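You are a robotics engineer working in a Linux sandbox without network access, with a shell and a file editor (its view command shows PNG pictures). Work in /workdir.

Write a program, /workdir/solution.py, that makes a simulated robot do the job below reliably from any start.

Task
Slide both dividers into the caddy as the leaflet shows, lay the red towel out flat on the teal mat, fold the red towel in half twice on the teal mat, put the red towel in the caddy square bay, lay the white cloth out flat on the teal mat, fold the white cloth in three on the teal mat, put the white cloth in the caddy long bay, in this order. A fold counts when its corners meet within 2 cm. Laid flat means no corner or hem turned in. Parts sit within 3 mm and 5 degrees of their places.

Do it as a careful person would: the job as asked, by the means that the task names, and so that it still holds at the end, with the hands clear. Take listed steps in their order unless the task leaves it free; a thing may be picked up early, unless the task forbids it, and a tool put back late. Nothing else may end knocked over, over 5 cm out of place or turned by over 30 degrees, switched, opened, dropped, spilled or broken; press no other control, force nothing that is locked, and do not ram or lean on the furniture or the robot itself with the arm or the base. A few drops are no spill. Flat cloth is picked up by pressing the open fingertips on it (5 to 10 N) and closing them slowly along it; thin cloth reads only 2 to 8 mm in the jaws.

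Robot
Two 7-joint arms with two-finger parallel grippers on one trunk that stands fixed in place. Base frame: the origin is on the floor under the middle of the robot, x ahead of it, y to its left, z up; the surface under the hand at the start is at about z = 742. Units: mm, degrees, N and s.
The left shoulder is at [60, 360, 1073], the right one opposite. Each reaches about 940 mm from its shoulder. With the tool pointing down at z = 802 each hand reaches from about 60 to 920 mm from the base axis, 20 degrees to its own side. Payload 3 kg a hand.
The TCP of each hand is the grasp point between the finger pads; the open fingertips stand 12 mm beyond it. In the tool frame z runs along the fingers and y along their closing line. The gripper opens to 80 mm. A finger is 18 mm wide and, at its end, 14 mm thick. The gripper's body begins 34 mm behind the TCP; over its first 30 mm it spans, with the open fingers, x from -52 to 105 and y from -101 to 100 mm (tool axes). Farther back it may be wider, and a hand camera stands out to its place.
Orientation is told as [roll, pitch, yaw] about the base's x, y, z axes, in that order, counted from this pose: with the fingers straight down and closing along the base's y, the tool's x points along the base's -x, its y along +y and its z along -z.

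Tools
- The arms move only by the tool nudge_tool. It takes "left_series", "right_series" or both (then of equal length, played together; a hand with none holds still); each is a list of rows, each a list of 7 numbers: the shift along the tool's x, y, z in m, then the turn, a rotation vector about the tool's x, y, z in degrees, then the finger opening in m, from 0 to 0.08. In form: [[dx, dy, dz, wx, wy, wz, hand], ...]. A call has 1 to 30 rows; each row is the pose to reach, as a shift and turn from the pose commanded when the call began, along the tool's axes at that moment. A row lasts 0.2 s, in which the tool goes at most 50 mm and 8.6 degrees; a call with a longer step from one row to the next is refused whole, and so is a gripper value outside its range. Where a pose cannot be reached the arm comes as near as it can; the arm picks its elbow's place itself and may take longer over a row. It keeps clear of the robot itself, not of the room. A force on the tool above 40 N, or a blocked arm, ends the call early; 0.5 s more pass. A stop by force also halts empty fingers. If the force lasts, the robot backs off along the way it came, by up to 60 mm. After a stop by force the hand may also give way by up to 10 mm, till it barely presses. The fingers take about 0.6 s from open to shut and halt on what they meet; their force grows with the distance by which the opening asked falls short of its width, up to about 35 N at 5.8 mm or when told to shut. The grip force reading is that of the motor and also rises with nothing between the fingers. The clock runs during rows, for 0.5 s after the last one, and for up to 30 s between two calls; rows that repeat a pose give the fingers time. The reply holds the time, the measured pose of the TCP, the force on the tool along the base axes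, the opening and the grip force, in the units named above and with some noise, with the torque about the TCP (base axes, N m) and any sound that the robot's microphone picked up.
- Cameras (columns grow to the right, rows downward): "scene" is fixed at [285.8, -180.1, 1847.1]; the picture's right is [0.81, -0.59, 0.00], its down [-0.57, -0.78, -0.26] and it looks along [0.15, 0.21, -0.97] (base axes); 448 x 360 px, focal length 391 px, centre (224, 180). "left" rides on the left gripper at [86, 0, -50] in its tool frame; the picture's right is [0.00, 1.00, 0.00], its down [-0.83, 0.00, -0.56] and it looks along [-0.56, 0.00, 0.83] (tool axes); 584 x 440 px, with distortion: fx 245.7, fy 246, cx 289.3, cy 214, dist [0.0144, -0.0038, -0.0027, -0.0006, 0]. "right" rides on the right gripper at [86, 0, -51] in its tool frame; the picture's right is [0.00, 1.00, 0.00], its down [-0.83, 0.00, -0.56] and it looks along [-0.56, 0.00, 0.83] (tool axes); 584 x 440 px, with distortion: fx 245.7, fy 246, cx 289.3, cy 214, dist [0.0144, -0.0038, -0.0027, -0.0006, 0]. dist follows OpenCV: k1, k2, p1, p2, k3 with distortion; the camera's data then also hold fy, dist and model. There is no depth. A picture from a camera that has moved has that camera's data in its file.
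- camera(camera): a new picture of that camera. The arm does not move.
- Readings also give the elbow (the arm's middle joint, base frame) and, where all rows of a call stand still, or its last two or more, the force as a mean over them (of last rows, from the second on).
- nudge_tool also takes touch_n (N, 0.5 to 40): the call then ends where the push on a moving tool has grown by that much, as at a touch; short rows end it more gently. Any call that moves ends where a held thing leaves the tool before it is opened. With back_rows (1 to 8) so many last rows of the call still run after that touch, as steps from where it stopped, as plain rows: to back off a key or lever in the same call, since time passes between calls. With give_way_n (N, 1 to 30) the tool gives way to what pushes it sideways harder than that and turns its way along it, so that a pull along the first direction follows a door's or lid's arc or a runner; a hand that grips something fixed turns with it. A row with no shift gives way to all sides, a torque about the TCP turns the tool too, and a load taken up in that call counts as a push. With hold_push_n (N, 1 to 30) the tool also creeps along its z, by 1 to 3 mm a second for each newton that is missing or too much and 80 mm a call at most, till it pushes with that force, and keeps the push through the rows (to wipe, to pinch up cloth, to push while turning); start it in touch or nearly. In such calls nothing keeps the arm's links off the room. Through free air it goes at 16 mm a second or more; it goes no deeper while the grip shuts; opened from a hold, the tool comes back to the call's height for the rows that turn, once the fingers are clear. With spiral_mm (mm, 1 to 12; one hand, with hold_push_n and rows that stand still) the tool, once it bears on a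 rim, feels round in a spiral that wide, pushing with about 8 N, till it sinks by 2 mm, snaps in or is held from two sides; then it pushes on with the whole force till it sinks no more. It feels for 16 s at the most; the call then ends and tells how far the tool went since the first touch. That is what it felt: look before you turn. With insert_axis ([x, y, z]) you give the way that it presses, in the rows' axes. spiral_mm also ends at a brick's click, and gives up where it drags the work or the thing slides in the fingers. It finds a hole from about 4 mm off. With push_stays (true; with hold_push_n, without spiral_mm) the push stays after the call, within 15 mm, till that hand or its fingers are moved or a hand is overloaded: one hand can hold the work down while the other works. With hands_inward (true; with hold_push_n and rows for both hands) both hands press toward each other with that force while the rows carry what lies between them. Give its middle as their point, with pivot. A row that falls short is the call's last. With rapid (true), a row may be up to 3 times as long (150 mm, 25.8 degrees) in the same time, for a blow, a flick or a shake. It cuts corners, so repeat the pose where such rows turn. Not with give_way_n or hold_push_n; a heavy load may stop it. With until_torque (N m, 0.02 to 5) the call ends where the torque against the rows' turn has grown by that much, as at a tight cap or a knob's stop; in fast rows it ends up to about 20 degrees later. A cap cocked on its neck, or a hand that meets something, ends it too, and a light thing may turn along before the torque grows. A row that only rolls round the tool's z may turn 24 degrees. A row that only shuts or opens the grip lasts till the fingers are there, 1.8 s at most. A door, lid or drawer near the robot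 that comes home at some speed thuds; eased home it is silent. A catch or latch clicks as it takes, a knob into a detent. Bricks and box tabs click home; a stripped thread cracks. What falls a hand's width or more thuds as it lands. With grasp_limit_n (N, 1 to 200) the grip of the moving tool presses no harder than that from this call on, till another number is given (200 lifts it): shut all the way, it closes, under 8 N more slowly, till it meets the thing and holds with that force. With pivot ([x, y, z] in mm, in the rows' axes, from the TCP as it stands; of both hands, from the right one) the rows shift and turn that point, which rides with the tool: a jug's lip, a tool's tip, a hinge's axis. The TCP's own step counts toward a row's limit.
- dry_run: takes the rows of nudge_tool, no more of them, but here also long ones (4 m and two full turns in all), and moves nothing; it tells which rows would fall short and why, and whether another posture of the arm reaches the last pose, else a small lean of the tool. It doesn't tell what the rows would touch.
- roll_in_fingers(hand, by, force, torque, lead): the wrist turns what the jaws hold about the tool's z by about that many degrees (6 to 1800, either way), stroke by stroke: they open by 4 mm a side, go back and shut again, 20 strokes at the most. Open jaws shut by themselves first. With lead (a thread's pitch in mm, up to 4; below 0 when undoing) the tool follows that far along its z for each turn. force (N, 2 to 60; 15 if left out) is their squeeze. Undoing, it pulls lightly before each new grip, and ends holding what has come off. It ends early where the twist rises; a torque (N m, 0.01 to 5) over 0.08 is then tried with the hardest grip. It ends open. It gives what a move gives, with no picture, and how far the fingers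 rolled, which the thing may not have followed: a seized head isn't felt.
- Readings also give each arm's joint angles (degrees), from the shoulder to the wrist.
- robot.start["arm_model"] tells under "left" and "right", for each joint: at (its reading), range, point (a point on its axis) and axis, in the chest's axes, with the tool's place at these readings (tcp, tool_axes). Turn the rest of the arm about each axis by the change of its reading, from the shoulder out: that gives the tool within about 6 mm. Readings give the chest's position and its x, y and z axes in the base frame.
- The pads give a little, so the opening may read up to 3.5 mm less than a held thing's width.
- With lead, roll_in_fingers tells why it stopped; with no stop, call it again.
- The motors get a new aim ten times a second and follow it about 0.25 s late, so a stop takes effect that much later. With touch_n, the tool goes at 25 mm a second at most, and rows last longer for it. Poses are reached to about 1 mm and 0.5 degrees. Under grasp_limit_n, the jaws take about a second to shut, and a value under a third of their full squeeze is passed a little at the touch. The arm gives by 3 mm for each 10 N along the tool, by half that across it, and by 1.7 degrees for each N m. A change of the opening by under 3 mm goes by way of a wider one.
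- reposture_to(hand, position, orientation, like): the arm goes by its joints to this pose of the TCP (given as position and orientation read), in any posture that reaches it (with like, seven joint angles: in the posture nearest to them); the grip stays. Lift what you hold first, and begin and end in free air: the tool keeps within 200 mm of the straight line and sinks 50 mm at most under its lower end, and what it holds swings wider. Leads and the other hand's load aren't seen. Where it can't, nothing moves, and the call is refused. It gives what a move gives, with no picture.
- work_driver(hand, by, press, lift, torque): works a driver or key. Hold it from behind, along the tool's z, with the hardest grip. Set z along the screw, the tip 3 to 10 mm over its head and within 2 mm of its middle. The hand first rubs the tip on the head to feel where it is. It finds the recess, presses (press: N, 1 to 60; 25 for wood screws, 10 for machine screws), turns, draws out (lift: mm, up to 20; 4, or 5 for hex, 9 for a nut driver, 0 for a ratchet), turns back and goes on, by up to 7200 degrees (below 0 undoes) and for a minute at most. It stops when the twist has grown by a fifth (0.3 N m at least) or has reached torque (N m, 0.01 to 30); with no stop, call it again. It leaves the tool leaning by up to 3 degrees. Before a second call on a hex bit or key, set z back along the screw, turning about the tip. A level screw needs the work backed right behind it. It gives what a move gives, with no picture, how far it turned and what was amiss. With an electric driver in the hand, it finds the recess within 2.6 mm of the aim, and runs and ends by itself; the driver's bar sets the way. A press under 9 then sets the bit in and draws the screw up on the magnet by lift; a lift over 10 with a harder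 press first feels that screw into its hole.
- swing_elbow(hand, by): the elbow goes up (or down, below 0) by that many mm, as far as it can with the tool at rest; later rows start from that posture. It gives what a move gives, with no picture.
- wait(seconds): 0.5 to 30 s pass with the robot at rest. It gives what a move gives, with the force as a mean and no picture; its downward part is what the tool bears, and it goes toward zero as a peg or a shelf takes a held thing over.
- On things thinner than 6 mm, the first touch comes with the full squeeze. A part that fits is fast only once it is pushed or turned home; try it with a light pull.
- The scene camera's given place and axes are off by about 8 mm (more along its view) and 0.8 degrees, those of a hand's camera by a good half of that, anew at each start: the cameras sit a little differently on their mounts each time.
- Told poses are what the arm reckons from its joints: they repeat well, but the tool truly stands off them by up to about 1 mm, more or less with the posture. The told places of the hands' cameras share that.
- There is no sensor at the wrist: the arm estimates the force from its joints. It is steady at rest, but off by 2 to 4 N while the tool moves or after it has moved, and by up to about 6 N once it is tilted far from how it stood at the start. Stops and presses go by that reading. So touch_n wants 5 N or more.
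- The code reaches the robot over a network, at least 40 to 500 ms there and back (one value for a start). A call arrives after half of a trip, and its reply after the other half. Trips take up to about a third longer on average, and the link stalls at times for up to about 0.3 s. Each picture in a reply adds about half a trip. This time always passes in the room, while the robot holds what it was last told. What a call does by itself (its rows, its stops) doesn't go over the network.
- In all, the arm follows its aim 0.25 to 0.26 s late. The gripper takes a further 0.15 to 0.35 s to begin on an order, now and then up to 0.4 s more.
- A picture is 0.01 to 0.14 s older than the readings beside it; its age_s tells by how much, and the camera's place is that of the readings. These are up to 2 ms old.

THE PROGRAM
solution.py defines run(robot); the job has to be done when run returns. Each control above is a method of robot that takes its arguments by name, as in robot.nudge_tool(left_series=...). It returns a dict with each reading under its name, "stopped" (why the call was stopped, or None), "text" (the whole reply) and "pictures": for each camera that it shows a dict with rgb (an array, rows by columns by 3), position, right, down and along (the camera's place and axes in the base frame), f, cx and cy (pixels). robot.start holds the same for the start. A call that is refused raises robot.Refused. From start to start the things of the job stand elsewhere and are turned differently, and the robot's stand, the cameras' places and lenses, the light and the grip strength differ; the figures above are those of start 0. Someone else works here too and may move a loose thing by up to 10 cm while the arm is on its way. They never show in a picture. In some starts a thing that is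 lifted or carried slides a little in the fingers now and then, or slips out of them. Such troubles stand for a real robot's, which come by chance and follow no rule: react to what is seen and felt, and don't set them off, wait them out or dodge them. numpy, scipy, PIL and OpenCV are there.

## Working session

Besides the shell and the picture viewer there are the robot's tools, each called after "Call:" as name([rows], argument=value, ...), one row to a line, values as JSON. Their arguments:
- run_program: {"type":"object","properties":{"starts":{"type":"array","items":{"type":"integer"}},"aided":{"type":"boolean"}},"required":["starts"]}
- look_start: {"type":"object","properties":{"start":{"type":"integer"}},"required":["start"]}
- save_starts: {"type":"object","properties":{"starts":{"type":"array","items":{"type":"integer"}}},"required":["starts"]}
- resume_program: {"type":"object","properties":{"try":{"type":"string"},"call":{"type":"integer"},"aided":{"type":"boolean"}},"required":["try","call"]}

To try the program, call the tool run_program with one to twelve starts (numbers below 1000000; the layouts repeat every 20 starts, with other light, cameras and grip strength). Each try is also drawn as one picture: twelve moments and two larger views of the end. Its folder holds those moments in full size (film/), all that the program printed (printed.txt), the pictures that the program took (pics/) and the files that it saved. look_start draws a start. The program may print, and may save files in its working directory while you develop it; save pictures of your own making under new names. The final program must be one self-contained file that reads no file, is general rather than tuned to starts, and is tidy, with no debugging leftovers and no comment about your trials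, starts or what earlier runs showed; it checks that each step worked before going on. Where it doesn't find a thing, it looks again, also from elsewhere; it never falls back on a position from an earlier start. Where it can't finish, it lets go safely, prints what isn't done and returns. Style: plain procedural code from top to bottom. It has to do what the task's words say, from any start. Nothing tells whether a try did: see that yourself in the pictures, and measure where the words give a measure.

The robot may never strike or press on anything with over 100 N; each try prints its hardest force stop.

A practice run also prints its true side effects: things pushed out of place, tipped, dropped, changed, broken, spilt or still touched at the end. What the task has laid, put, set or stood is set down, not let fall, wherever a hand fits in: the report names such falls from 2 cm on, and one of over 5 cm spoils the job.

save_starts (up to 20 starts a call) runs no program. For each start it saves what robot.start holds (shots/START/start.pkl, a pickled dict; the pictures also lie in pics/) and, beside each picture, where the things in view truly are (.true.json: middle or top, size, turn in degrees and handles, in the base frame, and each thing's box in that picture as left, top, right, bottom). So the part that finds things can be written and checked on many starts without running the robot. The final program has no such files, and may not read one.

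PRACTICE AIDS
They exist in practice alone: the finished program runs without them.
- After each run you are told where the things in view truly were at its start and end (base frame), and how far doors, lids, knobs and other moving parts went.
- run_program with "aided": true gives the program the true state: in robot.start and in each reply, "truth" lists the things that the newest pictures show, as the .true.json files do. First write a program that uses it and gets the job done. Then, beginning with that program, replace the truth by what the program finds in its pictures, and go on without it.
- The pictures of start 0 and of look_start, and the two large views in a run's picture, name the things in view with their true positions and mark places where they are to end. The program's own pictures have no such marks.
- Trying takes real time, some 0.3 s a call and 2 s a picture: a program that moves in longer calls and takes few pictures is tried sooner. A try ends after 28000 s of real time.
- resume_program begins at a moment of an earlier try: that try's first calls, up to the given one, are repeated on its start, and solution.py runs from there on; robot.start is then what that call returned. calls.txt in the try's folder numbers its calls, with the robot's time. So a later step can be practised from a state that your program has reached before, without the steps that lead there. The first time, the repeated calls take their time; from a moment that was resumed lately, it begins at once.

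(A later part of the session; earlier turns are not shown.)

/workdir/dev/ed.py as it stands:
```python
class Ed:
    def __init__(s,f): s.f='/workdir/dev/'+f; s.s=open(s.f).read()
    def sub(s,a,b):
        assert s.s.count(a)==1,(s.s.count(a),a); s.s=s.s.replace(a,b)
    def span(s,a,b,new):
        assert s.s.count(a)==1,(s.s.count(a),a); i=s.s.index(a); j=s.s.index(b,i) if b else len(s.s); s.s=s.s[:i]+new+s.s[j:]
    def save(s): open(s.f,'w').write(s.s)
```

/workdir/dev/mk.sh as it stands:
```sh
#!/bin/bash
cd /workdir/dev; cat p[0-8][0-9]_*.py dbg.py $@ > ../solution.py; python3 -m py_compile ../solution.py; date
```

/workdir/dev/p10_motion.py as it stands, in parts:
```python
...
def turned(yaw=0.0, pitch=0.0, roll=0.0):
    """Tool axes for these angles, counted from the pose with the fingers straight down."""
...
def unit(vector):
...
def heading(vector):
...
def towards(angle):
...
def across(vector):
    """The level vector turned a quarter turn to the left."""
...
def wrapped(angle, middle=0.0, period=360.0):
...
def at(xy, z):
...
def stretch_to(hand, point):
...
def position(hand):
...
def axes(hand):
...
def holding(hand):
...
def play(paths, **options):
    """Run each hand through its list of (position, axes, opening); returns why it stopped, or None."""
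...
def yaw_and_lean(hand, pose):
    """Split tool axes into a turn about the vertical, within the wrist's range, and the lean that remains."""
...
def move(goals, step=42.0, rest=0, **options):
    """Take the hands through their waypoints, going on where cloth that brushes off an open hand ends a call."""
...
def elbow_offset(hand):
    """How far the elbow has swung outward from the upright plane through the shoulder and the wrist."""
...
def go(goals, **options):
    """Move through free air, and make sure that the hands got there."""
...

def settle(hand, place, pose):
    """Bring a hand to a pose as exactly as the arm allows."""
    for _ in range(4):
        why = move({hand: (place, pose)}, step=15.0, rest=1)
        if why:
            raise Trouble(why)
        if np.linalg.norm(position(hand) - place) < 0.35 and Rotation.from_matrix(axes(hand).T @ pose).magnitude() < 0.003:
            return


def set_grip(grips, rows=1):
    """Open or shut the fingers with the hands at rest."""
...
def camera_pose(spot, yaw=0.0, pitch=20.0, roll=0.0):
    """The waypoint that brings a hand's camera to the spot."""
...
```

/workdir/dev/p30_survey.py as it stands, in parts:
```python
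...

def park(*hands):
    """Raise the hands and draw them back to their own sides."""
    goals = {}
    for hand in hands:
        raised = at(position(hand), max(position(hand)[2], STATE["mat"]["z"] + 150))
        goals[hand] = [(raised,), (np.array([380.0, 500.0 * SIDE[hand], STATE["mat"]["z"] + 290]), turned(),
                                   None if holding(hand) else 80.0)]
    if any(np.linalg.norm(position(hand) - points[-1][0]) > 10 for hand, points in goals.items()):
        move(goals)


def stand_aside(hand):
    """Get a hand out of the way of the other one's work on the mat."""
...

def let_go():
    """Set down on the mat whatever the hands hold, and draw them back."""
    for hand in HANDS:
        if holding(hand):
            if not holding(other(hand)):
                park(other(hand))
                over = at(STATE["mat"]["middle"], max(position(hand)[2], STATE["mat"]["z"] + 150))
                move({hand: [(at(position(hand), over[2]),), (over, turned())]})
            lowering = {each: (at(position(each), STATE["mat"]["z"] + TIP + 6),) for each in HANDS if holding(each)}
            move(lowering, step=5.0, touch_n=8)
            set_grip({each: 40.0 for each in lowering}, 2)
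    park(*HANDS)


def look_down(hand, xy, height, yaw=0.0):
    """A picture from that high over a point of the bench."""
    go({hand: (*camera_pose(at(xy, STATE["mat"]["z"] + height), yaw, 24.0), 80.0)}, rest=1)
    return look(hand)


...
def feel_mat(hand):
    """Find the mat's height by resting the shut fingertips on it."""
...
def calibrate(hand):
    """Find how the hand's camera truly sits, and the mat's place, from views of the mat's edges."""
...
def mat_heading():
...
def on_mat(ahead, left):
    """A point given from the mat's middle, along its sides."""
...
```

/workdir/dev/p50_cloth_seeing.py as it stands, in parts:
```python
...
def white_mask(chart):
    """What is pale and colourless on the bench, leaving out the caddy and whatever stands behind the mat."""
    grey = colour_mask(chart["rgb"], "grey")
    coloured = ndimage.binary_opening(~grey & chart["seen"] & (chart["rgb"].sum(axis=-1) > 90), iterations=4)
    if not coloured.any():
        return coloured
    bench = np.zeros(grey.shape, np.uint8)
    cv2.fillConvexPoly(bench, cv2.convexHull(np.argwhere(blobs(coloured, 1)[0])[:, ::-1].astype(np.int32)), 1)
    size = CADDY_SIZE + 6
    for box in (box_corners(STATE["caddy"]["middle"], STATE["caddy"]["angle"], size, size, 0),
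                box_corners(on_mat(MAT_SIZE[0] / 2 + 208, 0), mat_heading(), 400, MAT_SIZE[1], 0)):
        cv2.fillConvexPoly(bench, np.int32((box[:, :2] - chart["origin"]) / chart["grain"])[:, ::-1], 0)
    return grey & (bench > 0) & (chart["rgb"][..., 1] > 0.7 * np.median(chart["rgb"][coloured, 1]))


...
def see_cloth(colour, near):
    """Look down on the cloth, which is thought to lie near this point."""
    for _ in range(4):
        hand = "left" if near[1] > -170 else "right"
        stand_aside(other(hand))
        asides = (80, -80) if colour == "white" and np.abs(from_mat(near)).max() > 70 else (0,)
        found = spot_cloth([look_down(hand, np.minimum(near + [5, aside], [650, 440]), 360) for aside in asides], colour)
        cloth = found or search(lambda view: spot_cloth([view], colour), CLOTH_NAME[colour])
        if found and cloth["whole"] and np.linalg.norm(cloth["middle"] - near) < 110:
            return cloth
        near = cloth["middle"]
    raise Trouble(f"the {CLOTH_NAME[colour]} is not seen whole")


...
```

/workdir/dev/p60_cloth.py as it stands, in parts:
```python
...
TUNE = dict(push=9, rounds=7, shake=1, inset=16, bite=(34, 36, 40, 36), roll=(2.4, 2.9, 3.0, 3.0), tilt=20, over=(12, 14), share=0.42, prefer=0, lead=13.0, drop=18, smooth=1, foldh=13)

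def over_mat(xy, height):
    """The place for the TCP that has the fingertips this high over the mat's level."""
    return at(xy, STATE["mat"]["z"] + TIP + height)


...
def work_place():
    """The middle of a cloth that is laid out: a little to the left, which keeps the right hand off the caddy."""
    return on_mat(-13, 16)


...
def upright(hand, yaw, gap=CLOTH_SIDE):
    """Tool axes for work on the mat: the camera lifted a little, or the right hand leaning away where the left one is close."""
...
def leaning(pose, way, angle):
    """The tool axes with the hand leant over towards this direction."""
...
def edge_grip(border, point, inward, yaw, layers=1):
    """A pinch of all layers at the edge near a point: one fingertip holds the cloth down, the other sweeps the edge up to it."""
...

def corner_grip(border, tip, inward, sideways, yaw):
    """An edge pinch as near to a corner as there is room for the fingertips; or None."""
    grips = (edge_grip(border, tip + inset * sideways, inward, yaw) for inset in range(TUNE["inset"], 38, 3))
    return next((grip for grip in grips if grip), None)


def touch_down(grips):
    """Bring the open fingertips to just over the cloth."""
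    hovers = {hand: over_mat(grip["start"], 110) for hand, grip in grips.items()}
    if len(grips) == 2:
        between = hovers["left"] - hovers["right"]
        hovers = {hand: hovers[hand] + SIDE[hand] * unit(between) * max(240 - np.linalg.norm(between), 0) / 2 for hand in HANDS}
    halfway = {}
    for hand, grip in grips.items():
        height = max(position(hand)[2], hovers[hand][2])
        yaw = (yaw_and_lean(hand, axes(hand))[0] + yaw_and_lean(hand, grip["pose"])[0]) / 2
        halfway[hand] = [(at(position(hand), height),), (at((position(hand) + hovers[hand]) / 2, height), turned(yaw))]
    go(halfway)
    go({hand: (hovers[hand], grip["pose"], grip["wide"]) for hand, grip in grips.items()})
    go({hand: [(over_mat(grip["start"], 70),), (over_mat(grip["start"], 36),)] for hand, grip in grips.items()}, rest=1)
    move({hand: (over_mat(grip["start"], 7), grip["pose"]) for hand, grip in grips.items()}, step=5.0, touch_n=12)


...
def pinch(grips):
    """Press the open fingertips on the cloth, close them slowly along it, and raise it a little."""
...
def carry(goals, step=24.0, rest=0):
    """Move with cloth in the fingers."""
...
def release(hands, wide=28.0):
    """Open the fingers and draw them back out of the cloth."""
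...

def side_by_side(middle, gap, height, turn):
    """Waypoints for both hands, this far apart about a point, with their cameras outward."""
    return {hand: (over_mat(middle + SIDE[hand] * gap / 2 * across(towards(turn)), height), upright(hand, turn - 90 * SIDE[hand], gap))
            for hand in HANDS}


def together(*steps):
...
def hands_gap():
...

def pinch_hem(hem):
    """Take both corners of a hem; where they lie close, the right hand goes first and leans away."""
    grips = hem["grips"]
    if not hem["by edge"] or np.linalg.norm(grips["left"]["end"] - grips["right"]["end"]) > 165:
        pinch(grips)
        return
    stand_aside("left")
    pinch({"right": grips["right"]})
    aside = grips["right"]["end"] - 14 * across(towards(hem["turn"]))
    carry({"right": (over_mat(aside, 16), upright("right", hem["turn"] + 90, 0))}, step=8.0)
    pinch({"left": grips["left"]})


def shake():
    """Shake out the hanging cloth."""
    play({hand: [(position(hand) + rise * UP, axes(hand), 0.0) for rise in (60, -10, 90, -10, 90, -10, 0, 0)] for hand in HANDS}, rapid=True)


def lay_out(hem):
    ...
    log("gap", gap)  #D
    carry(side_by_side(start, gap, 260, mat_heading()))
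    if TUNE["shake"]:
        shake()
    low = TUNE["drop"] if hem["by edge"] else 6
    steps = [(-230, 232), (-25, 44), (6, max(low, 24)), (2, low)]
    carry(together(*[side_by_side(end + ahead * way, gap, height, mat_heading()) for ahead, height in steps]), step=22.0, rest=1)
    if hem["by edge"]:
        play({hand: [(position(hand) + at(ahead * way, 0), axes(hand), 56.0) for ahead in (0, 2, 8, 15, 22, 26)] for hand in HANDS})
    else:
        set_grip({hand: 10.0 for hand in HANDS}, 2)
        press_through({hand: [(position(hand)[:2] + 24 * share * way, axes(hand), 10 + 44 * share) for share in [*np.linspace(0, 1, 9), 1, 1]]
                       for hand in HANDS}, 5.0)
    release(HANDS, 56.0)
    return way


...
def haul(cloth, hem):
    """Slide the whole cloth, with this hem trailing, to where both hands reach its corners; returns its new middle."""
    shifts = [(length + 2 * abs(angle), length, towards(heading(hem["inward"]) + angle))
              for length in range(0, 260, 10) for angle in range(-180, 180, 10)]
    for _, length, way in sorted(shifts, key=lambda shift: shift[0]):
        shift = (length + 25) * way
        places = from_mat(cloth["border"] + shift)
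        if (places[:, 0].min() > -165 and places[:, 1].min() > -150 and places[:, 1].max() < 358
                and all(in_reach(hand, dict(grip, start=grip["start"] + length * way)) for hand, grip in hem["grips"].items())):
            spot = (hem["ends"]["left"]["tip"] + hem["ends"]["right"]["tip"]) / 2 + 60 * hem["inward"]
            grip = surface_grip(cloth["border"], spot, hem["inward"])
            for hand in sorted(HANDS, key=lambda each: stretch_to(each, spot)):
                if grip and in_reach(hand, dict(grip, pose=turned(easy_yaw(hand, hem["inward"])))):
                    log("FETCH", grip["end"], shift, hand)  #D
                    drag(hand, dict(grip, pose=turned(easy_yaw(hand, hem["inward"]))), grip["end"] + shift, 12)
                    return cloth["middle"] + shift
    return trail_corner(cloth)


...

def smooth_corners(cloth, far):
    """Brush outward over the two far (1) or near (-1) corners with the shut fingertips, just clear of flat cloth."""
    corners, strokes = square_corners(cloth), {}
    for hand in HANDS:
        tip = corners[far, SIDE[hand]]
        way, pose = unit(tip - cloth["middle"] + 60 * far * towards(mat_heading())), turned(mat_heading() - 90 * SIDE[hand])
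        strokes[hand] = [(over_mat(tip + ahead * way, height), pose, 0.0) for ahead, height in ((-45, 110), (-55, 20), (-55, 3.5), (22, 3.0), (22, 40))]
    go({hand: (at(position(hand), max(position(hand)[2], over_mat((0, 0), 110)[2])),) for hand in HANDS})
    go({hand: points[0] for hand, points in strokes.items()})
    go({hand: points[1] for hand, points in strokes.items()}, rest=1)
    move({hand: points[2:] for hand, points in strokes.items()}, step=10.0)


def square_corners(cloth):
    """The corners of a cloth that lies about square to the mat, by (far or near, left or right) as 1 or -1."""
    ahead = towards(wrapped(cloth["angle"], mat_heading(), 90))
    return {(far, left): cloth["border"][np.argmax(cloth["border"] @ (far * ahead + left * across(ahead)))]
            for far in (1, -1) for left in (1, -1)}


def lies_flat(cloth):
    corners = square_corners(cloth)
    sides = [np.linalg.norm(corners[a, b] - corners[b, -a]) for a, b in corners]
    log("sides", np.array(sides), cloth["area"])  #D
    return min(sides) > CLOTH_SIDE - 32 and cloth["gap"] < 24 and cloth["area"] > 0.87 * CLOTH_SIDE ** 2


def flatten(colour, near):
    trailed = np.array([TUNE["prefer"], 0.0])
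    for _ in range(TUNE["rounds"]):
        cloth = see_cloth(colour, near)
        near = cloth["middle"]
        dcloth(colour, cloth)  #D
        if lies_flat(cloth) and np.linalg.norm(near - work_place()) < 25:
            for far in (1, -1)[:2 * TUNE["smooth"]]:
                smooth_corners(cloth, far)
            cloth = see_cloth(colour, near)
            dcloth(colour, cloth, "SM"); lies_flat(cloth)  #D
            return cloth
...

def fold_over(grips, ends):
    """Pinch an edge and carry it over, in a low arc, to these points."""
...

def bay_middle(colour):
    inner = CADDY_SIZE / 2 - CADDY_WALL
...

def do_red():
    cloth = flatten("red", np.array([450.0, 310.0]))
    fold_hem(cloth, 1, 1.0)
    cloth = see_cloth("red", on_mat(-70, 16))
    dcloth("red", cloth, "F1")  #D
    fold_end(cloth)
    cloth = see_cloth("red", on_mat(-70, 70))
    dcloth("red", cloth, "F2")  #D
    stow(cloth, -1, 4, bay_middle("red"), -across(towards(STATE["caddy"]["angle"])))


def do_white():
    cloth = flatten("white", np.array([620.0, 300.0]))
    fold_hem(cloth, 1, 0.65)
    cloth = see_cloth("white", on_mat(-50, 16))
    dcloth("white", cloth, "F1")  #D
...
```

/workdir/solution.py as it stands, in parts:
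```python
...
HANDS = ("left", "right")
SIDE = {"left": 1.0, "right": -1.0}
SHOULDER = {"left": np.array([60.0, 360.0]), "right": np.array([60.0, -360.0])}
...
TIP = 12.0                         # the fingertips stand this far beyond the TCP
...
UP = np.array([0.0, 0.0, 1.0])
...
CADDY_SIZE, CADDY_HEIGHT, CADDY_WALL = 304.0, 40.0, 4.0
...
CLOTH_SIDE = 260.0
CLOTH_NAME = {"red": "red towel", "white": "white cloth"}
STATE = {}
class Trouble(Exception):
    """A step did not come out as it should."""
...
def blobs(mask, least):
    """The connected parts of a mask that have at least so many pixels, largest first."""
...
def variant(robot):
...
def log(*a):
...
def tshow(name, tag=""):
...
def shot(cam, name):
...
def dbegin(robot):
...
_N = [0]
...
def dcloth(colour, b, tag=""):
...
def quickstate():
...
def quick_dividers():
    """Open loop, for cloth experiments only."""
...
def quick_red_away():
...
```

View /workdir/v/a.png

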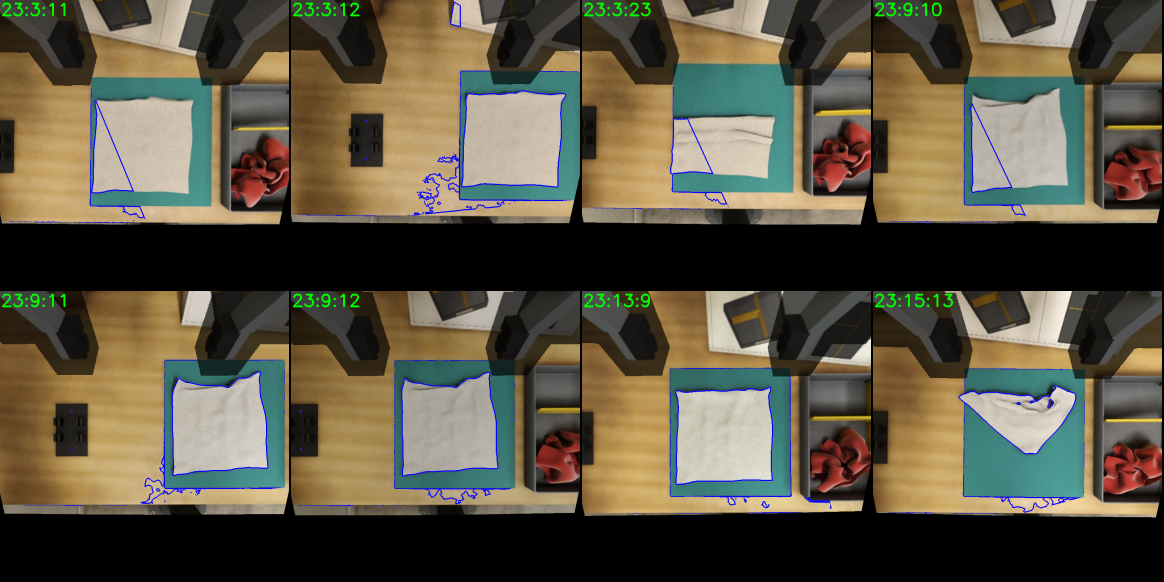

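```bash
cd /workdir/dev; cp p60_cloth.py old_p60_e.txt; python3 - <<'E'
from ed import Ed
e=Ed('p50_cloth_seeing.py')
e.span('    coloured = ndimage.binary_opening(~grey','    size = CADDY_SIZE + 6','''    parts = blobs(ndimage.binary_opening(~grey & chart["seen"] & (chart["rgb"].sum(axis=-1) > 90), iterations=3), 3000)
    if not parts:
        return np.zeros_like(grey)
    coloured, bench = np.any(parts, axis=0), np.zeros(grey.shape, np.uint8)
    cv2.fillConvexPoly(bench, cv2.convexHull(np.argwhere(coloured)[:, ::-1].astype(np.int32)), 1)
''')
e.sub('np.minimum(near + [5, aside], [650, 440]), 360)','np.minimum(near + [0, aside], [620, 440]), 380)')
e.save()
e=Ed('p10_motion.py')
e.sub('''def settle(''','''def swing(hand, place, pose):
    """Take an empty hand a long way by its joints, ending with the elbow upright over the arm's own line."""
    stretch, turn = stretch_to(hand, place), -SIDE[hand] * heading(place[:2] - SHOULDER[hand])
    like = [turn, np.interp(stretch, (350, 800), (-28, 55)), 0, np.interp(stretch, (350, 800), (155, 50)), 0, 65,
            turn + SIDE[hand] * yaw_and_lean(hand, pose)[0]]
    try:
        STATE["reading"] = STATE["robot"].reposture_to(
            hand=hand, position=place.tolist(), like=[float(angle) for angle in like],
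            orientation=Rotation.from_matrix(pose @ turned().T).as_euler("xyz", degrees=True).tolist())
        log("swung", hand, [int(a) for a in STATE["reading"][hand + "_joint angles"]], STATE["reading"]["stopped"] or "")  #D
    except STATE["robot"].Refused as refusal:
        log("REFUSED", hand, place, str(refusal)[:200])  #D
        pass


def settle(''')
e.save()
e=Ed('p30_survey.py')
e.span('def park(','def let_go','''def lift_clear(hands):
    """Raise low hands straight up, clear of everything on the bench."""
    clear = STATE["mat"]["z"] + 150
    low = {hand: (at(position(hand), clear),) for hand in hands if position(hand)[2] < clear - 10}
    if low:
        move(low)


def park(*hands):
    """Raise the hands and draw them back to their own sides."""
    lift_clear(hands)
    for hand in hands:
        place = np.array([410.0, 470.0 * SIDE[hand], STATE["mat"]["z"] + 270])
        if np.linalg.norm(position(hand) - place) < 10:
            continue
        if not holding(hand):
            swing(hand, place, turned(-30 * SIDE[hand]))
        if np.linalg.norm(position(hand) - place) > 10:
            move({hand: (place, turned(-30 * SIDE[hand]))})


''')
e.sub('''    go({hand: (*camera_pose(at(xy, STATE["mat"]["z"] + height), yaw, 24.0), 80.0)}, rest=1)
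''','''    place, pose = camera_pose(at(xy, STATE["mat"]["z"] + height), yaw)
    lift_clear([hand])
    if abs(elbow_offset(hand)) > 25:
        swing(hand, place, pose)
    go({hand: (place, pose, 80.0)}, rest=1)
''')
e.save()
for f in ('p50_cloth_seeing.py','p60_cloth.py'):
    e=Ed(f); e.s=e.s.replace('stand_aside(','park('); e.save()
e=Ed('p60_cloth.py')
e.span('TUNE = ','\n\n\ndef over_mat','TUNE = dict(push=9, rounds=7, shake=1, inset=16, bite=(34, 34, 40, 42), roll=(2.4, 2.9, 3.0, 3.6), tilt=20, over=12, prefer=0, lead=13.0, drop=22, foldh=18,\n            hshare=0.5, hturn=0, zover=4, side=0, stowh=18)')
e.sub('return on_mat(-13, 16)','return on_mat(-18, 10)')
e.span('def corner_grip(','def touch_down','''def corner_grip(border, tip, inward, sideways, yaw, layers=1):
    """An edge pinch as near to a corner as there is room for the fingertips; or None."""
    grips = (edge_grip(border, tip + inset * sideways, inward, yaw, layers) for inset in range(16 if layers == 1 else 12, 38, 2))
    return next((grip for grip in grips if grip), None)


def edge_point(border, through, outward):
    """Where a line through a point leaves the outline, in this direction."""
    offsets = (border - through) @ np.column_stack([outward, across(outward)])
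    lane = offsets[np.abs(offsets[:, 1]) < 4, 0]
    if not len(lane):
        raise Trouble("the cloth has an odd shape")
    return through + lane.max() * outward


''')
e.span('def pinch_hem(','def shake(','''def pinch_pair(grips):
    """Make two edge pinches side by side; where they lie close, the right hand goes first and leans away."""
    between = grips["left"]["end"] - grips["right"]["end"]
    if np.linalg.norm(between) > 165:
        pinch(grips)
        return
    park("left")
    pinch({"right": grips["right"]})
    pose = upright("right", yaw_and_lean("right", grips["right"]["pose"])[0], 0)
    carry({"right": (at(grips["right"]["end"] - 3 * unit(between), STATE["mat"]["z"] + 12) - TIP * pose[:, 2], pose)}, step=8.0)
    pinch({"left": grips["left"]})


''')
e.sub('    pinch_hem(hem)\n','    (pinch_pair if hem["by edge"] else pinch)(grips)\n')
e.sub('''        play({hand: [(position(hand) + at(ahead * way, 0), axes(hand), 56.0) for ahead in (0, 2, 8, 15, 22, 26)] for hand in HANDS})
''','''        drop_edge(HANDS, way)
''')
e.sub('''def side_by_side(''','''def drop_edge(hands, way, wide=56.0):
    """Let a trailed edge fall forward: the leading finger opens away from it while the other stays."""
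    play({hand: [(position(hand) + at(share * wide / 2 * way, 0), axes(hand), wide) for share in (0, 0.1, 0.3, 0.55, 0.8, 0.95)]
          for hand in hands})


def side_by_side(''')
e.sub('''towards(heading(hem["inward"]) + angle))''','''towards(heading(hem["inward"]) + angle + TUNE["hturn"]))''')
e.sub('shift = (length + 25) * way','shift = (length + 40) * way')
e.sub('''spot = (hem["ends"]["left"]["tip"] + hem["ends"]["right"]["tip"]) / 2 + 60''','''spot = TUNE["hshare"] * hem["ends"]["left"]["tip"] + (1 - TUNE["hshare"]) * hem["ends"]["right"]["tip"] + 60''')
e.span('def smooth_corners(','def square_corners','')
e.sub('''min(sides) > CLOTH_SIDE - 32 and cloth["gap"] < 24 and cloth["area"] > 0.87''','''min(sides) > CLOTH_SIDE - 26 and cloth["gap"] < 22 and cloth["area"] > 0.885''')
e.span('            for far in (1, -1)[:2','            return cloth','')
e.span('def fold_over(','def bay_middle','''def cloth_axes(cloth):
    """The directions of a squarely laid cloth's edges that point away from the robot and to its left."""
    ahead = towards(wrapped(cloth["angle"], mat_heading(), 90))
    return ahead, across(ahead)


def crease_spot(cloth, side, way, share):
    """A point just inside the edge on this side, so far along it in this direction, and the end of that edge."""
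    through = cloth["middle"] + (CLOTH_SIDE / 2 - 35) * side
    first, last = (edge_point(cloth["border"], through, each) for each in (-way, way))
    spot = edge_point(cloth["border"], first + share * (last - first), side) - 17 * side
    return spot, spot + (1 - share) * (last - first)


def face_grip(spot, pose):
    return {"start": spot, "end": spot, "wide": 44.0, "pose": pose}


def fold_in_half(cloth):
    """Lift the cloth along its middle until both halves hang, and trail it sideways onto the mat, crease to the right."""
    ahead, left = cloth_axes(cloth)
    sides = {"left": -1, "right": 1}
    pinch({hand: face_grip(crease_spot(cloth, side * ahead, left, 0.5)[0], turned(heading(ahead), 8.0)) for hand, side in sides.items()})
    gap, ahead, way = hands_gap() + 2, towards(mat_heading()), -across(towards(mat_heading()))
    end = work_place() + 40 * way
    steps = [(cloth["middle"], 70), (end - 150 * way, 135), (end - 145 * way, 130), (end - 20 * way, 16), (end, 7)]
    carry({hand: [(over_mat(xy + side * gap / 2 * ahead, height), turned(mat_heading(), 8.0)) for xy, height in steps]
           for hand, side in sides.items()}, step=18.0, rest=1)
    release(HANDS)
    return end - 45 * way


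def far_edge_grips(cloth, layers):
    """Edge pinches for both far corners of a folded cloth."""
    corners, (ahead, left) = square_corners(cloth), cloth_axes(cloth)
    grips = {hand: corner_grip(cloth["border"], corners[1, SIDE[hand]], -ahead, -SIDE[hand] * left, heading(ahead) - 90 * SIDE[hand], layers)
             for hand in HANDS}
    if not all(grips.values()) or np.linalg.norm(grips["left"]["end"] - grips["right"]["end"]) < 92:
        raise Trouble("there is no room for both hands on the edge")
    log("GRIPS", grips["left"]["end"], grips["right"]["end"])  #D
    return grips


def fold_again(cloth):
    """Take the far end of the doubled cloth by both corners and lay it on the near end."""
    ahead, _ = cloth_axes(cloth)
    grips = far_edge_grips(cloth, 2)
    pinch_pair(grips)
    goals = {}
    for hand, grip in grips.items():
        end = edge_point(cloth["border"], grip["end"], -ahead) + (grip["bite"] - TUNE["over"]) * ahead
        reach, goals[hand] = np.linalg.norm(end - grip["end"]) / 2, []
        for share, height, lean in ((0.12, 0.33 * reach, 0.2), (0.35, 0.58 * reach, 0.6), (0.55, 0.6 * reach, 0.9),
                                    (0.8, 0.33 * reach + 8, 1), (0.97, TUNE["foldh"] + 7, 1), (1, TUNE["foldh"], 1)):
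            pose = leaning(upright(hand, heading(ahead) - 90 * SIDE[hand], 0), -ahead, lean * TUNE["tilt"])
            goals[hand].append((at(grip["end"] + share * (end - grip["end"]), STATE["mat"]["z"] + height) - TIP * pose[:, 2], pose))
    carry(goals, step=16.0, rest=1)
    shot("left", "t_%04d_fold" % STATE["reading"]["time"])  #D
    release(HANDS)
    return cloth["middle"] - CLOTH_SIDE / 4 * ahead


def fold_in_three(cloth):
    """Pinch a crease a third of the way in from the far hem and draw it over to the near hem."""
    ahead, left = cloth_axes(cloth)
    spots = {hand: crease_spot(cloth, SIDE[hand] * left, -ahead, 1 / 3) for hand in HANDS}
    pinch({hand: face_grip(spots[hand][0], upright(hand, heading(ahead) - 90 * SIDE[hand])) for hand in HANDS})
    carry({hand: [(over_mat(spots[hand][1] + (20 - TUNE["zover"] + back) * ahead, height),)
                  for back, height in ((130, 30), (75, 42), (25, 24), (0, 8))] for hand in HANDS}, step=16.0, rest=1)
    shot("left", "t_%04d_fold" % STATE["reading"]["time"])  #D
    release(HANDS)
    return cloth["middle"] - CLOTH_SIDE / 3 * ahead


def stow_square(cloth):
    """Take the folded towel by both ends of its last crease and trail it into the square bay."""
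    ahead, _ = cloth_axes(cloth)
    grips = far_edge_grips(cloth, 4)
    pinch_pair(grips)
    held, gap = (grips["left"]["end"] + grips["right"]["end"]) / 2, hands_gap()
    hanging = np.linalg.norm(edge_point(cloth["border"], held, -ahead) - held)
    turn = wrapped(STATE["caddy"]["angle"], 0, 90)
    way, bay, high = towards(turn), bay_middle("red"), hanging + CADDY_HEIGHT + 25
    end = bay + (hanging - grips["left"]["bite"]) / 2 * way
    carry(together(side_by_side(held - 0.25 * hanging * ahead, gap, 0.6 * hanging, heading(ahead)),
                   side_by_side(held - 0.6 * hanging * ahead, gap, high, heading(ahead))), step=16.0)
    shot("left", "t_%04d_hang" % STATE["reading"]["time"]); tshow("red towel")  #D
    carry(side_by_side(bay - 84 * way, gap, high, turn), step=18.0, rest=3)
    carry(together(side_by_side(bay - 80 * way, gap, hanging + 10, turn), side_by_side(end - 18 * way, gap, 40, turn),
                   side_by_side(end, gap, TUNE["stowh"] + 2, turn)), step=12.0, rest=1)
    shot("left", "t_%04d_stow" % STATE["reading"]["time"])  #D
    drop_edge(HANDS, way, 36.0)
    move({hand: (position(hand) + 90 * UP,) for hand in HANDS}, step=16.0)


def stow_strip(cloth):
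    """Take the folded cloth by its left end and trail it into the long bay."""
    ahead, left = cloth_axes(cloth)
    corners = square_corners(cloth)
    if TUNE["side"]:
        grip = corner_grip(cloth["border"], corners[1, 1], -ahead, -left, heading(ahead) + 90, 3)
    else:
        grip = edge_grip(cloth["border"], edge_point(cloth["border"], cloth["middle"], left), -left, heading(ahead), 3)
    if not grip:
        raise Trouble("there is no room for the fingers on the edge")
    park("left")
    pinch({"right": grip})
    hanging = np.linalg.norm(edge_point(cloth["border"], grip["end"], -left) - grip["end"])
    way, bay, high = -towards(wrapped(STATE["caddy"]["angle"], 0, 180)), bay_middle("white"), hanging + 80
    yaw = yaw_and_lean("right", grip["pose"])[0]
    pose = turned(yaw + wrapped(heading(way) - heading(left)))
    end = bay + (hanging - CLOTH_SIDE / 2 + 2) * way + 0.7 * ((grip["end"] - cloth["middle"]) @ across(left)) * across(way) * TUNE["side"]
    carry({"right": [(over_mat(grip["end"] - 0.25 * hanging * left, 0.6 * hanging), turned(yaw)),
                     (over_mat(grip["end"] - 0.6 * hanging * left, high),)]}, step=20.0)
    shot("right", "t_%04d_hang" % STATE["reading"]["time"]); tshow("white cloth")  #D
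    carry({"right": (over_mat(bay - 140 * way, high), pose)}, step=20.0, rest=4)
    carry({"right": [(over_mat(bay - 136 * way, hanging + 14),), (over_mat(end - 22 * way, 42),), (over_mat(end, TUNE["stowh"] + 4),)]}, step=14.0, rest=1)
    shot("right", "t_%04d_stow" % STATE["reading"]["time"])  #D
    if TUNE["side"]:
        set_grip({"right": 36.0})
    else:
        drop_edge(["right"], way, 34.0)
    move({"right": (position("right") + 90 * UP,)}, step=16.0)


''')
e.span('def do_red',None,'''def do_red():
    cloth = flatten("red", np.array([450.0, 310.0]))
    cloth = see_cloth("red", fold_in_half(cloth))
    dcloth("red", cloth, "F1")  #D
    cloth = see_cloth("red", fold_again(cloth))
    dcloth("red", cloth, "F2")  #D
    stow_square(cloth)


def do_white():
    cloth = flatten("white", np.array([620.0, 300.0]))
    cloth = see_cloth("white", fold_in_three(cloth))
    dcloth("white", cloth, "F1")  #D
    stow_strip(cloth)
''')
e.save()
E
cat > e21.py <<'E'
def run(robot):
    dbegin(robot); v=variant(robot)
    col=('red','white')[v%2]; k=v//2
    TUNE.update(prefer=1.0*(col=='red'), rounds=5)
    if col=='red': TUNE.update([dict(), dict(tilt=0,bite=(34,34,40,48),foldh=24), dict(tilt=10,bite=(34,30,40,36),foldh=22,stowh=24)][k%3])
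    else: TUNE.update([dict(drop=26,hshare=0.4), dict(drop=34,hturn=-8,side=1), dict(drop=42,hshare=0.4,hturn=-4,bite=(34,34,34,42))][k%3])
    log(col,TUNE)
    try:
        quickstate()
        try: quick_dividers()
        except Trouble as t: log('DIV',t); set_grip({'left':40.0})
        feel_mat('left'); calibrate('left')
        if col=='white': quick_red_away()
        (do_red if col=='red' else do_white)()
        park('left'); look_down('right',bay_middle(col),300); log('CLOTH',_N[0],'END',bay_middle(col)); tshow(CLOTH_NAME[col])
    except Trouble as t:
        print('FAILED',t)
E
./mk.sh e21.py; python3 -m pyflakes ../solution.py 2>&1 | head; grep -n stand_aside *.py | head -3
```

```text
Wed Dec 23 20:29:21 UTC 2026
python3.13: No module named pyflakes
e11.py:9:            h=HANDS[v//2]; stand_aside(other(h))
e12.py:19:        stand_aside(other(h)); go({h:(over_mat(part[0],80),turned(-45*SIDE[h]),0.0)}); r2=np.random.default_rng(v)
e16.py:2:    dbegin(robot); quickstate(); stand_aside("left")
```

```bash
cd /workdir/dev; ls; wc -l p*.py dbg.py e21.py; cat mk.sh; cat p00_head.py p10_motion.py
```

```text
dbg.py
e1.py
e10.py
e11.py
e12.py
e13.py
e14.py
e15.py
e16.py
e16lib.py
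e17.py
e17lib.py
e18.py
e19.py
e2.py
e20.py
e21.py
e3.py
e4.py
e5.py
e6.py
e7.py
e8.py
e9.py
ed.py
lib0.py
mk.sh
mont.py
off.py
old_p60_a.txt
old_p60_b.txt
old_p60_c.txt
old_p60_d.txt
old_p60_e.txt
p00_head.py
p10_motion.py
p20_vision.py
p30_survey.py
p40_dividers.py
p50_cloth_seeing.py
p60_cloth.py
sheet.py
st16_4.py
tp.py
tp2.py
   38 p00_head.py
  200 p10_motion.py
  157 p20_vision.py
  221 p30_survey.py
  299 p40_dividers.py
   99 p50_cloth_seeing.py
  495 p60_cloth.py
   73 dbg.py
   17 e21.py
 1599 total
#!/bin/bash
cd /workdir/dev; cat p[0-8][0-9]_*.py dbg.py $@ > ../solution.py; python3 -m py_compile ../solution.py; date
"""Fit the dividers into the caddy, then flatten, fold and stow the towel and the cloth.

Lengths are in mm, angles in degrees, and everything is in the robot's base frame.
"""
import itertools
import math
import re

import cv2
import numpy as np
from scipy import ndimage
from scipy.optimize import least_squares
from scipy.spatial.transform import Rotation

HANDS = ("left", "right")
SIDE = {"left": 1.0, "right": -1.0}
SHOULDER = {"left": np.array([60.0, 360.0]), "right": np.array([60.0, -360.0])}
REACH = 795.0                      # level reach from a shoulder with the tool pointing down
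TIP = 12.0                         # the fingertips stand this far beyond the TCP
CAMERA_AT = np.array([86.0, 0.0, -50.0])
UP = np.array([0.0, 0.0, 1.0])

SURFACE = 742.0                    # about the height of the work surface, until it is measured
MAT_SIZE = (340.0, 320.0)
MAT_THICKNESS = 2.0
MAT_TINT = np.array([0.477, 1.0, 0.951])
CADDY_SIZE, CADDY_HEIGHT, CADDY_WALL = 304.0, 40.0, 4.0
LONG_SLOT, SHORT_SLOT = -24.0, 45.0        # how far the slots lie from the caddy's middle, in its own axes
DIVIDER_LENGTH = {"long": 294.0, "short": 168.0}
DIVIDER_HEIGHT, DIVIDER_THICKNESS = 50.0, 4.0
CLOTH_SIDE = 260.0
CLOTH_NAME = {"red": "red towel", "white": "white cloth"}

STATE = {}


class Trouble(Exception):
    """A step did not come out as it should."""


# ---------------------------------------------------------------- moving the hands

def turned(yaw=0.0, pitch=0.0, roll=0.0):
    """Tool axes for these angles, counted from the pose with the fingers straight down."""
    return Rotation.from_euler("xyz", [roll, pitch, yaw], degrees=True).as_matrix() @ np.diag([-1.0, 1.0, -1.0])


def unit(vector):
    return np.asarray(vector, float) / max(np.linalg.norm(vector), 1e-9)


def heading(vector):
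    return math.degrees(math.atan2(vector[1], vector[0]))


def towards(angle):
    return np.array([math.cos(math.radians(angle)), math.sin(math.radians(angle))])


def across(vector):
    """The level vector turned a quarter turn to the left."""
    return np.array([-vector[1], vector[0]])


def wrapped(angle, middle=0.0, period=360.0):
    return (angle - middle + period / 2) % period - period / 2 + middle


def at(xy, z):
    return np.array([xy[0], xy[1], z], float)


def other(hand):
    return "right" if hand == "left" else "left"


def stretch_to(hand, point):
    return np.linalg.norm(np.asarray(point)[:2] - SHOULDER[hand])


def nearer_hand(point):
    return min(HANDS, key=lambda hand: stretch_to(hand, point))


def position(hand):
    return np.array(STATE["reading"][hand + "_position"], float)


def axes(hand):
    roll, pitch, yaw = STATE["reading"][hand + "_orientation"]
    return turned(yaw, pitch, roll)


def force(hand):
    return np.array(STATE["reading"][hand + "_wrist_force"], float)


def opening(hand):
    return STATE["reading"][hand + "_grip_width"]


def holding(hand):
    return STATE["grip"][hand] == 0 and opening(hand) > 0.8


def play(paths, **options):
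    """Run each hand through its list of (position, axes, opening); returns why it stopped, or None."""
    count = max(len(path) for path in paths.values())
    for first in range(0, count, 30):
        series = {}
        for hand, path in paths.items():
            origin, frame = position(hand), axes(hand)
            part = (list(path) + [path[-1]] * (count - len(path)))[first:first + 30]
            series[hand + "_series"] = [
                [float(v) for v in (*(frame.T @ (place - origin) / 1000),
                                    *Rotation.from_matrix(frame.T @ pose).as_rotvec(degrees=True),
                                    min(grip, 80.0) / 1000)]
                for place, pose, grip in part]
            STATE["grip"][hand] = part[-1][2]
        STATE["reading"] = STATE["robot"].nudge_tool(**series, **options)
        if STATE["reading"]["stopped"]:
            return STATE["reading"]["stopped"]
    return None


def yaw_and_lean(hand, pose):
    """Split tool axes into a turn about the vertical, within the wrist's range, and the lean that remains."""
    x, y, z, w = Rotation.from_matrix(pose @ turned().T).as_quat()
    yaw = wrapped(2 * math.degrees(math.atan2(z, w)), -70 * SIDE[hand])
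    return yaw, Rotation.from_matrix(turned(yaw).T @ pose).as_rotvec(degrees=True)


def route(goals, step, rest):
    """Paths that take the hands through their waypoints together, with a soft start and end.

    goals maps a hand to a waypoint (position, axes, opening) or to a list of them; None keeps a value.
    """
    tracks = {}
    for hand, points in goals.items():
        place, pose, grip = position(hand), axes(hand), STATE["grip"][hand]
        track = [np.hstack([place, *yaw_and_lean(hand, pose), grip])]
        for point in points if isinstance(points, list) else [points]:
            point = tuple(point) + (None,) * (3 - len(point))
            place, pose, grip = (old if new is None else new for old, new in zip((place, pose, grip), point))
            track.append(np.hstack([place, *yaw_and_lean(hand, pose), grip]))
        tracks[hand] = np.array(track)
    legs = np.max([np.maximum(np.linalg.norm(np.diff(t[:, :3], axis=0), axis=1) / step,
                              np.hypot(np.diff(t[:, 3]), np.linalg.norm(np.diff(t[:, 4:7], axis=0), axis=1)) / 7.2)
                   for t in tracks.values()], axis=0) + 1e-3
    marks = np.concatenate([[0.0], np.cumsum(legs)])
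    strides = np.ones(math.ceil(marks[-1]) + 1)
    strides[[0, -1]] = 0.5
    moments = np.concatenate([np.cumsum(strides) / strides.sum() * marks[-1], [marks[-1]] * rest])
    paths = {}
    for hand, track in tracks.items():
        rows = np.column_stack([np.interp(moments, marks, track[:, k]) for k in range(7)])
        grips = track[np.clip(np.searchsorted(marks, moments), 1, len(marks) - 1), 7]
        paths[hand] = [(row[:3], turned(row[3]) @ Rotation.from_rotvec(row[4:], degrees=True).as_matrix(), grip)
                       for row, grip in zip(rows, grips)]
    return paths


def move(goals, step=42.0, rest=0, **options):
    """Take the hands through their waypoints, going on where cloth that brushes off an open hand ends a call."""
    paths = route(goals, step, rest)
    for _ in range(4):
        why = play(paths, **options)
        if why: log("STOP", why[:120])  #D
        if not why or "left the tool" not in why:
            break
        reached = int(np.argmin(sum(np.linalg.norm([row[0] - position(hand) for row in path], axis=1) for hand, path in paths.items())))
        paths = {hand: path[reached:] for hand, path in paths.items()}
    return why


def elbow_offset(hand):
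    """How far the elbow has swung outward from the upright plane through the shoulder and the wrist."""
    wrist = position(hand) - 200 * axes(hand)[:, 2]
    return SIDE[hand] * (np.array(STATE["reading"][hand + "_elbow"])[:2] - SHOULDER[hand]) @ across(unit(wrist[:2] - SHOULDER[hand]))


def raise_elbow(hand):
    """Bring back an elbow that has swung aside, where it might meet the wall or the other arm."""
    if not -90 < elbow_offset(hand) < (40 if hand == "left" else 110):
        was = elbow_offset(hand)  #D
        STATE["reading"] = STATE["robot"].swing_elbow(hand=hand, by=200)
        log("elbow", hand, was, elbow_offset(hand), [int(a) for a in STATE["reading"][hand + "_joint angles"]])  #D


def go(goals, **options):
    """Move through free air, and make sure that the hands got there."""
    for _ in range(2):
        why = move(goals, **options)
        if why:
            raise Trouble(why)
        for hand in goals:
            raise_elbow(hand)
        goals = {hand: points[-1] if isinstance(points, list) else points for hand, points in goals.items()}
        if all(np.linalg.norm(position(hand) - point[0]) < 8 for hand, point in goals.items()):
            return
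    show("NOT THERE"); log(goals, STATE["reading"]["text"][:400])  #D
    raise Trouble("a hand did not get to its place")


def swing(hand, place, pose):
    """Take an empty hand a long way by its joints, ending with the elbow upright over the arm's own line."""
    stretch, turn = stretch_to(hand, place), -SIDE[hand] * heading(place[:2] - SHOULDER[hand])
    like = [turn, np.interp(stretch, (350, 800), (-28, 55)), 0, np.interp(stretch, (350, 800), (155, 50)), 0, 65,
            turn + SIDE[hand] * yaw_and_lean(hand, pose)[0]]
    try:
        STATE["reading"] = STATE["robot"].reposture_to(
            hand=hand, position=place.tolist(), like=[float(angle) for angle in like],
            orientation=Rotation.from_matrix(pose @ turned().T).as_euler("xyz", degrees=True).tolist())
        log("swung", hand, [int(a) for a in STATE["reading"][hand + "_joint angles"]], STATE["reading"]["stopped"] or "")  #D
    except STATE["robot"].Refused as refusal:
        log("REFUSED", hand, place, str(refusal)[:200])  #D
        pass


def settle(hand, place, pose):
    """Bring a hand to a pose as exactly as the arm allows."""
    for _ in range(4):
        why = move({hand: (place, pose)}, step=15.0, rest=1)
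        if why:
            raise Trouble(why)
        if np.linalg.norm(position(hand) - place) < 0.35 and Rotation.from_matrix(axes(hand).T @ pose).magnitude() < 0.003:
            return


def set_grip(grips, rows=1):
    """Open or shut the fingers with the hands at rest."""
    return play({hand: [(position(hand), axes(hand), grip)] * rows for hand, grip in grips.items()})


def camera_pose(spot, yaw=0.0, pitch=20.0, roll=0.0):
    """The waypoint that brings a hand's camera to the spot."""
    pose = turned(yaw, pitch, roll)
    return np.asarray(spot, float) - pose @ CAMERA_AT, pose
```

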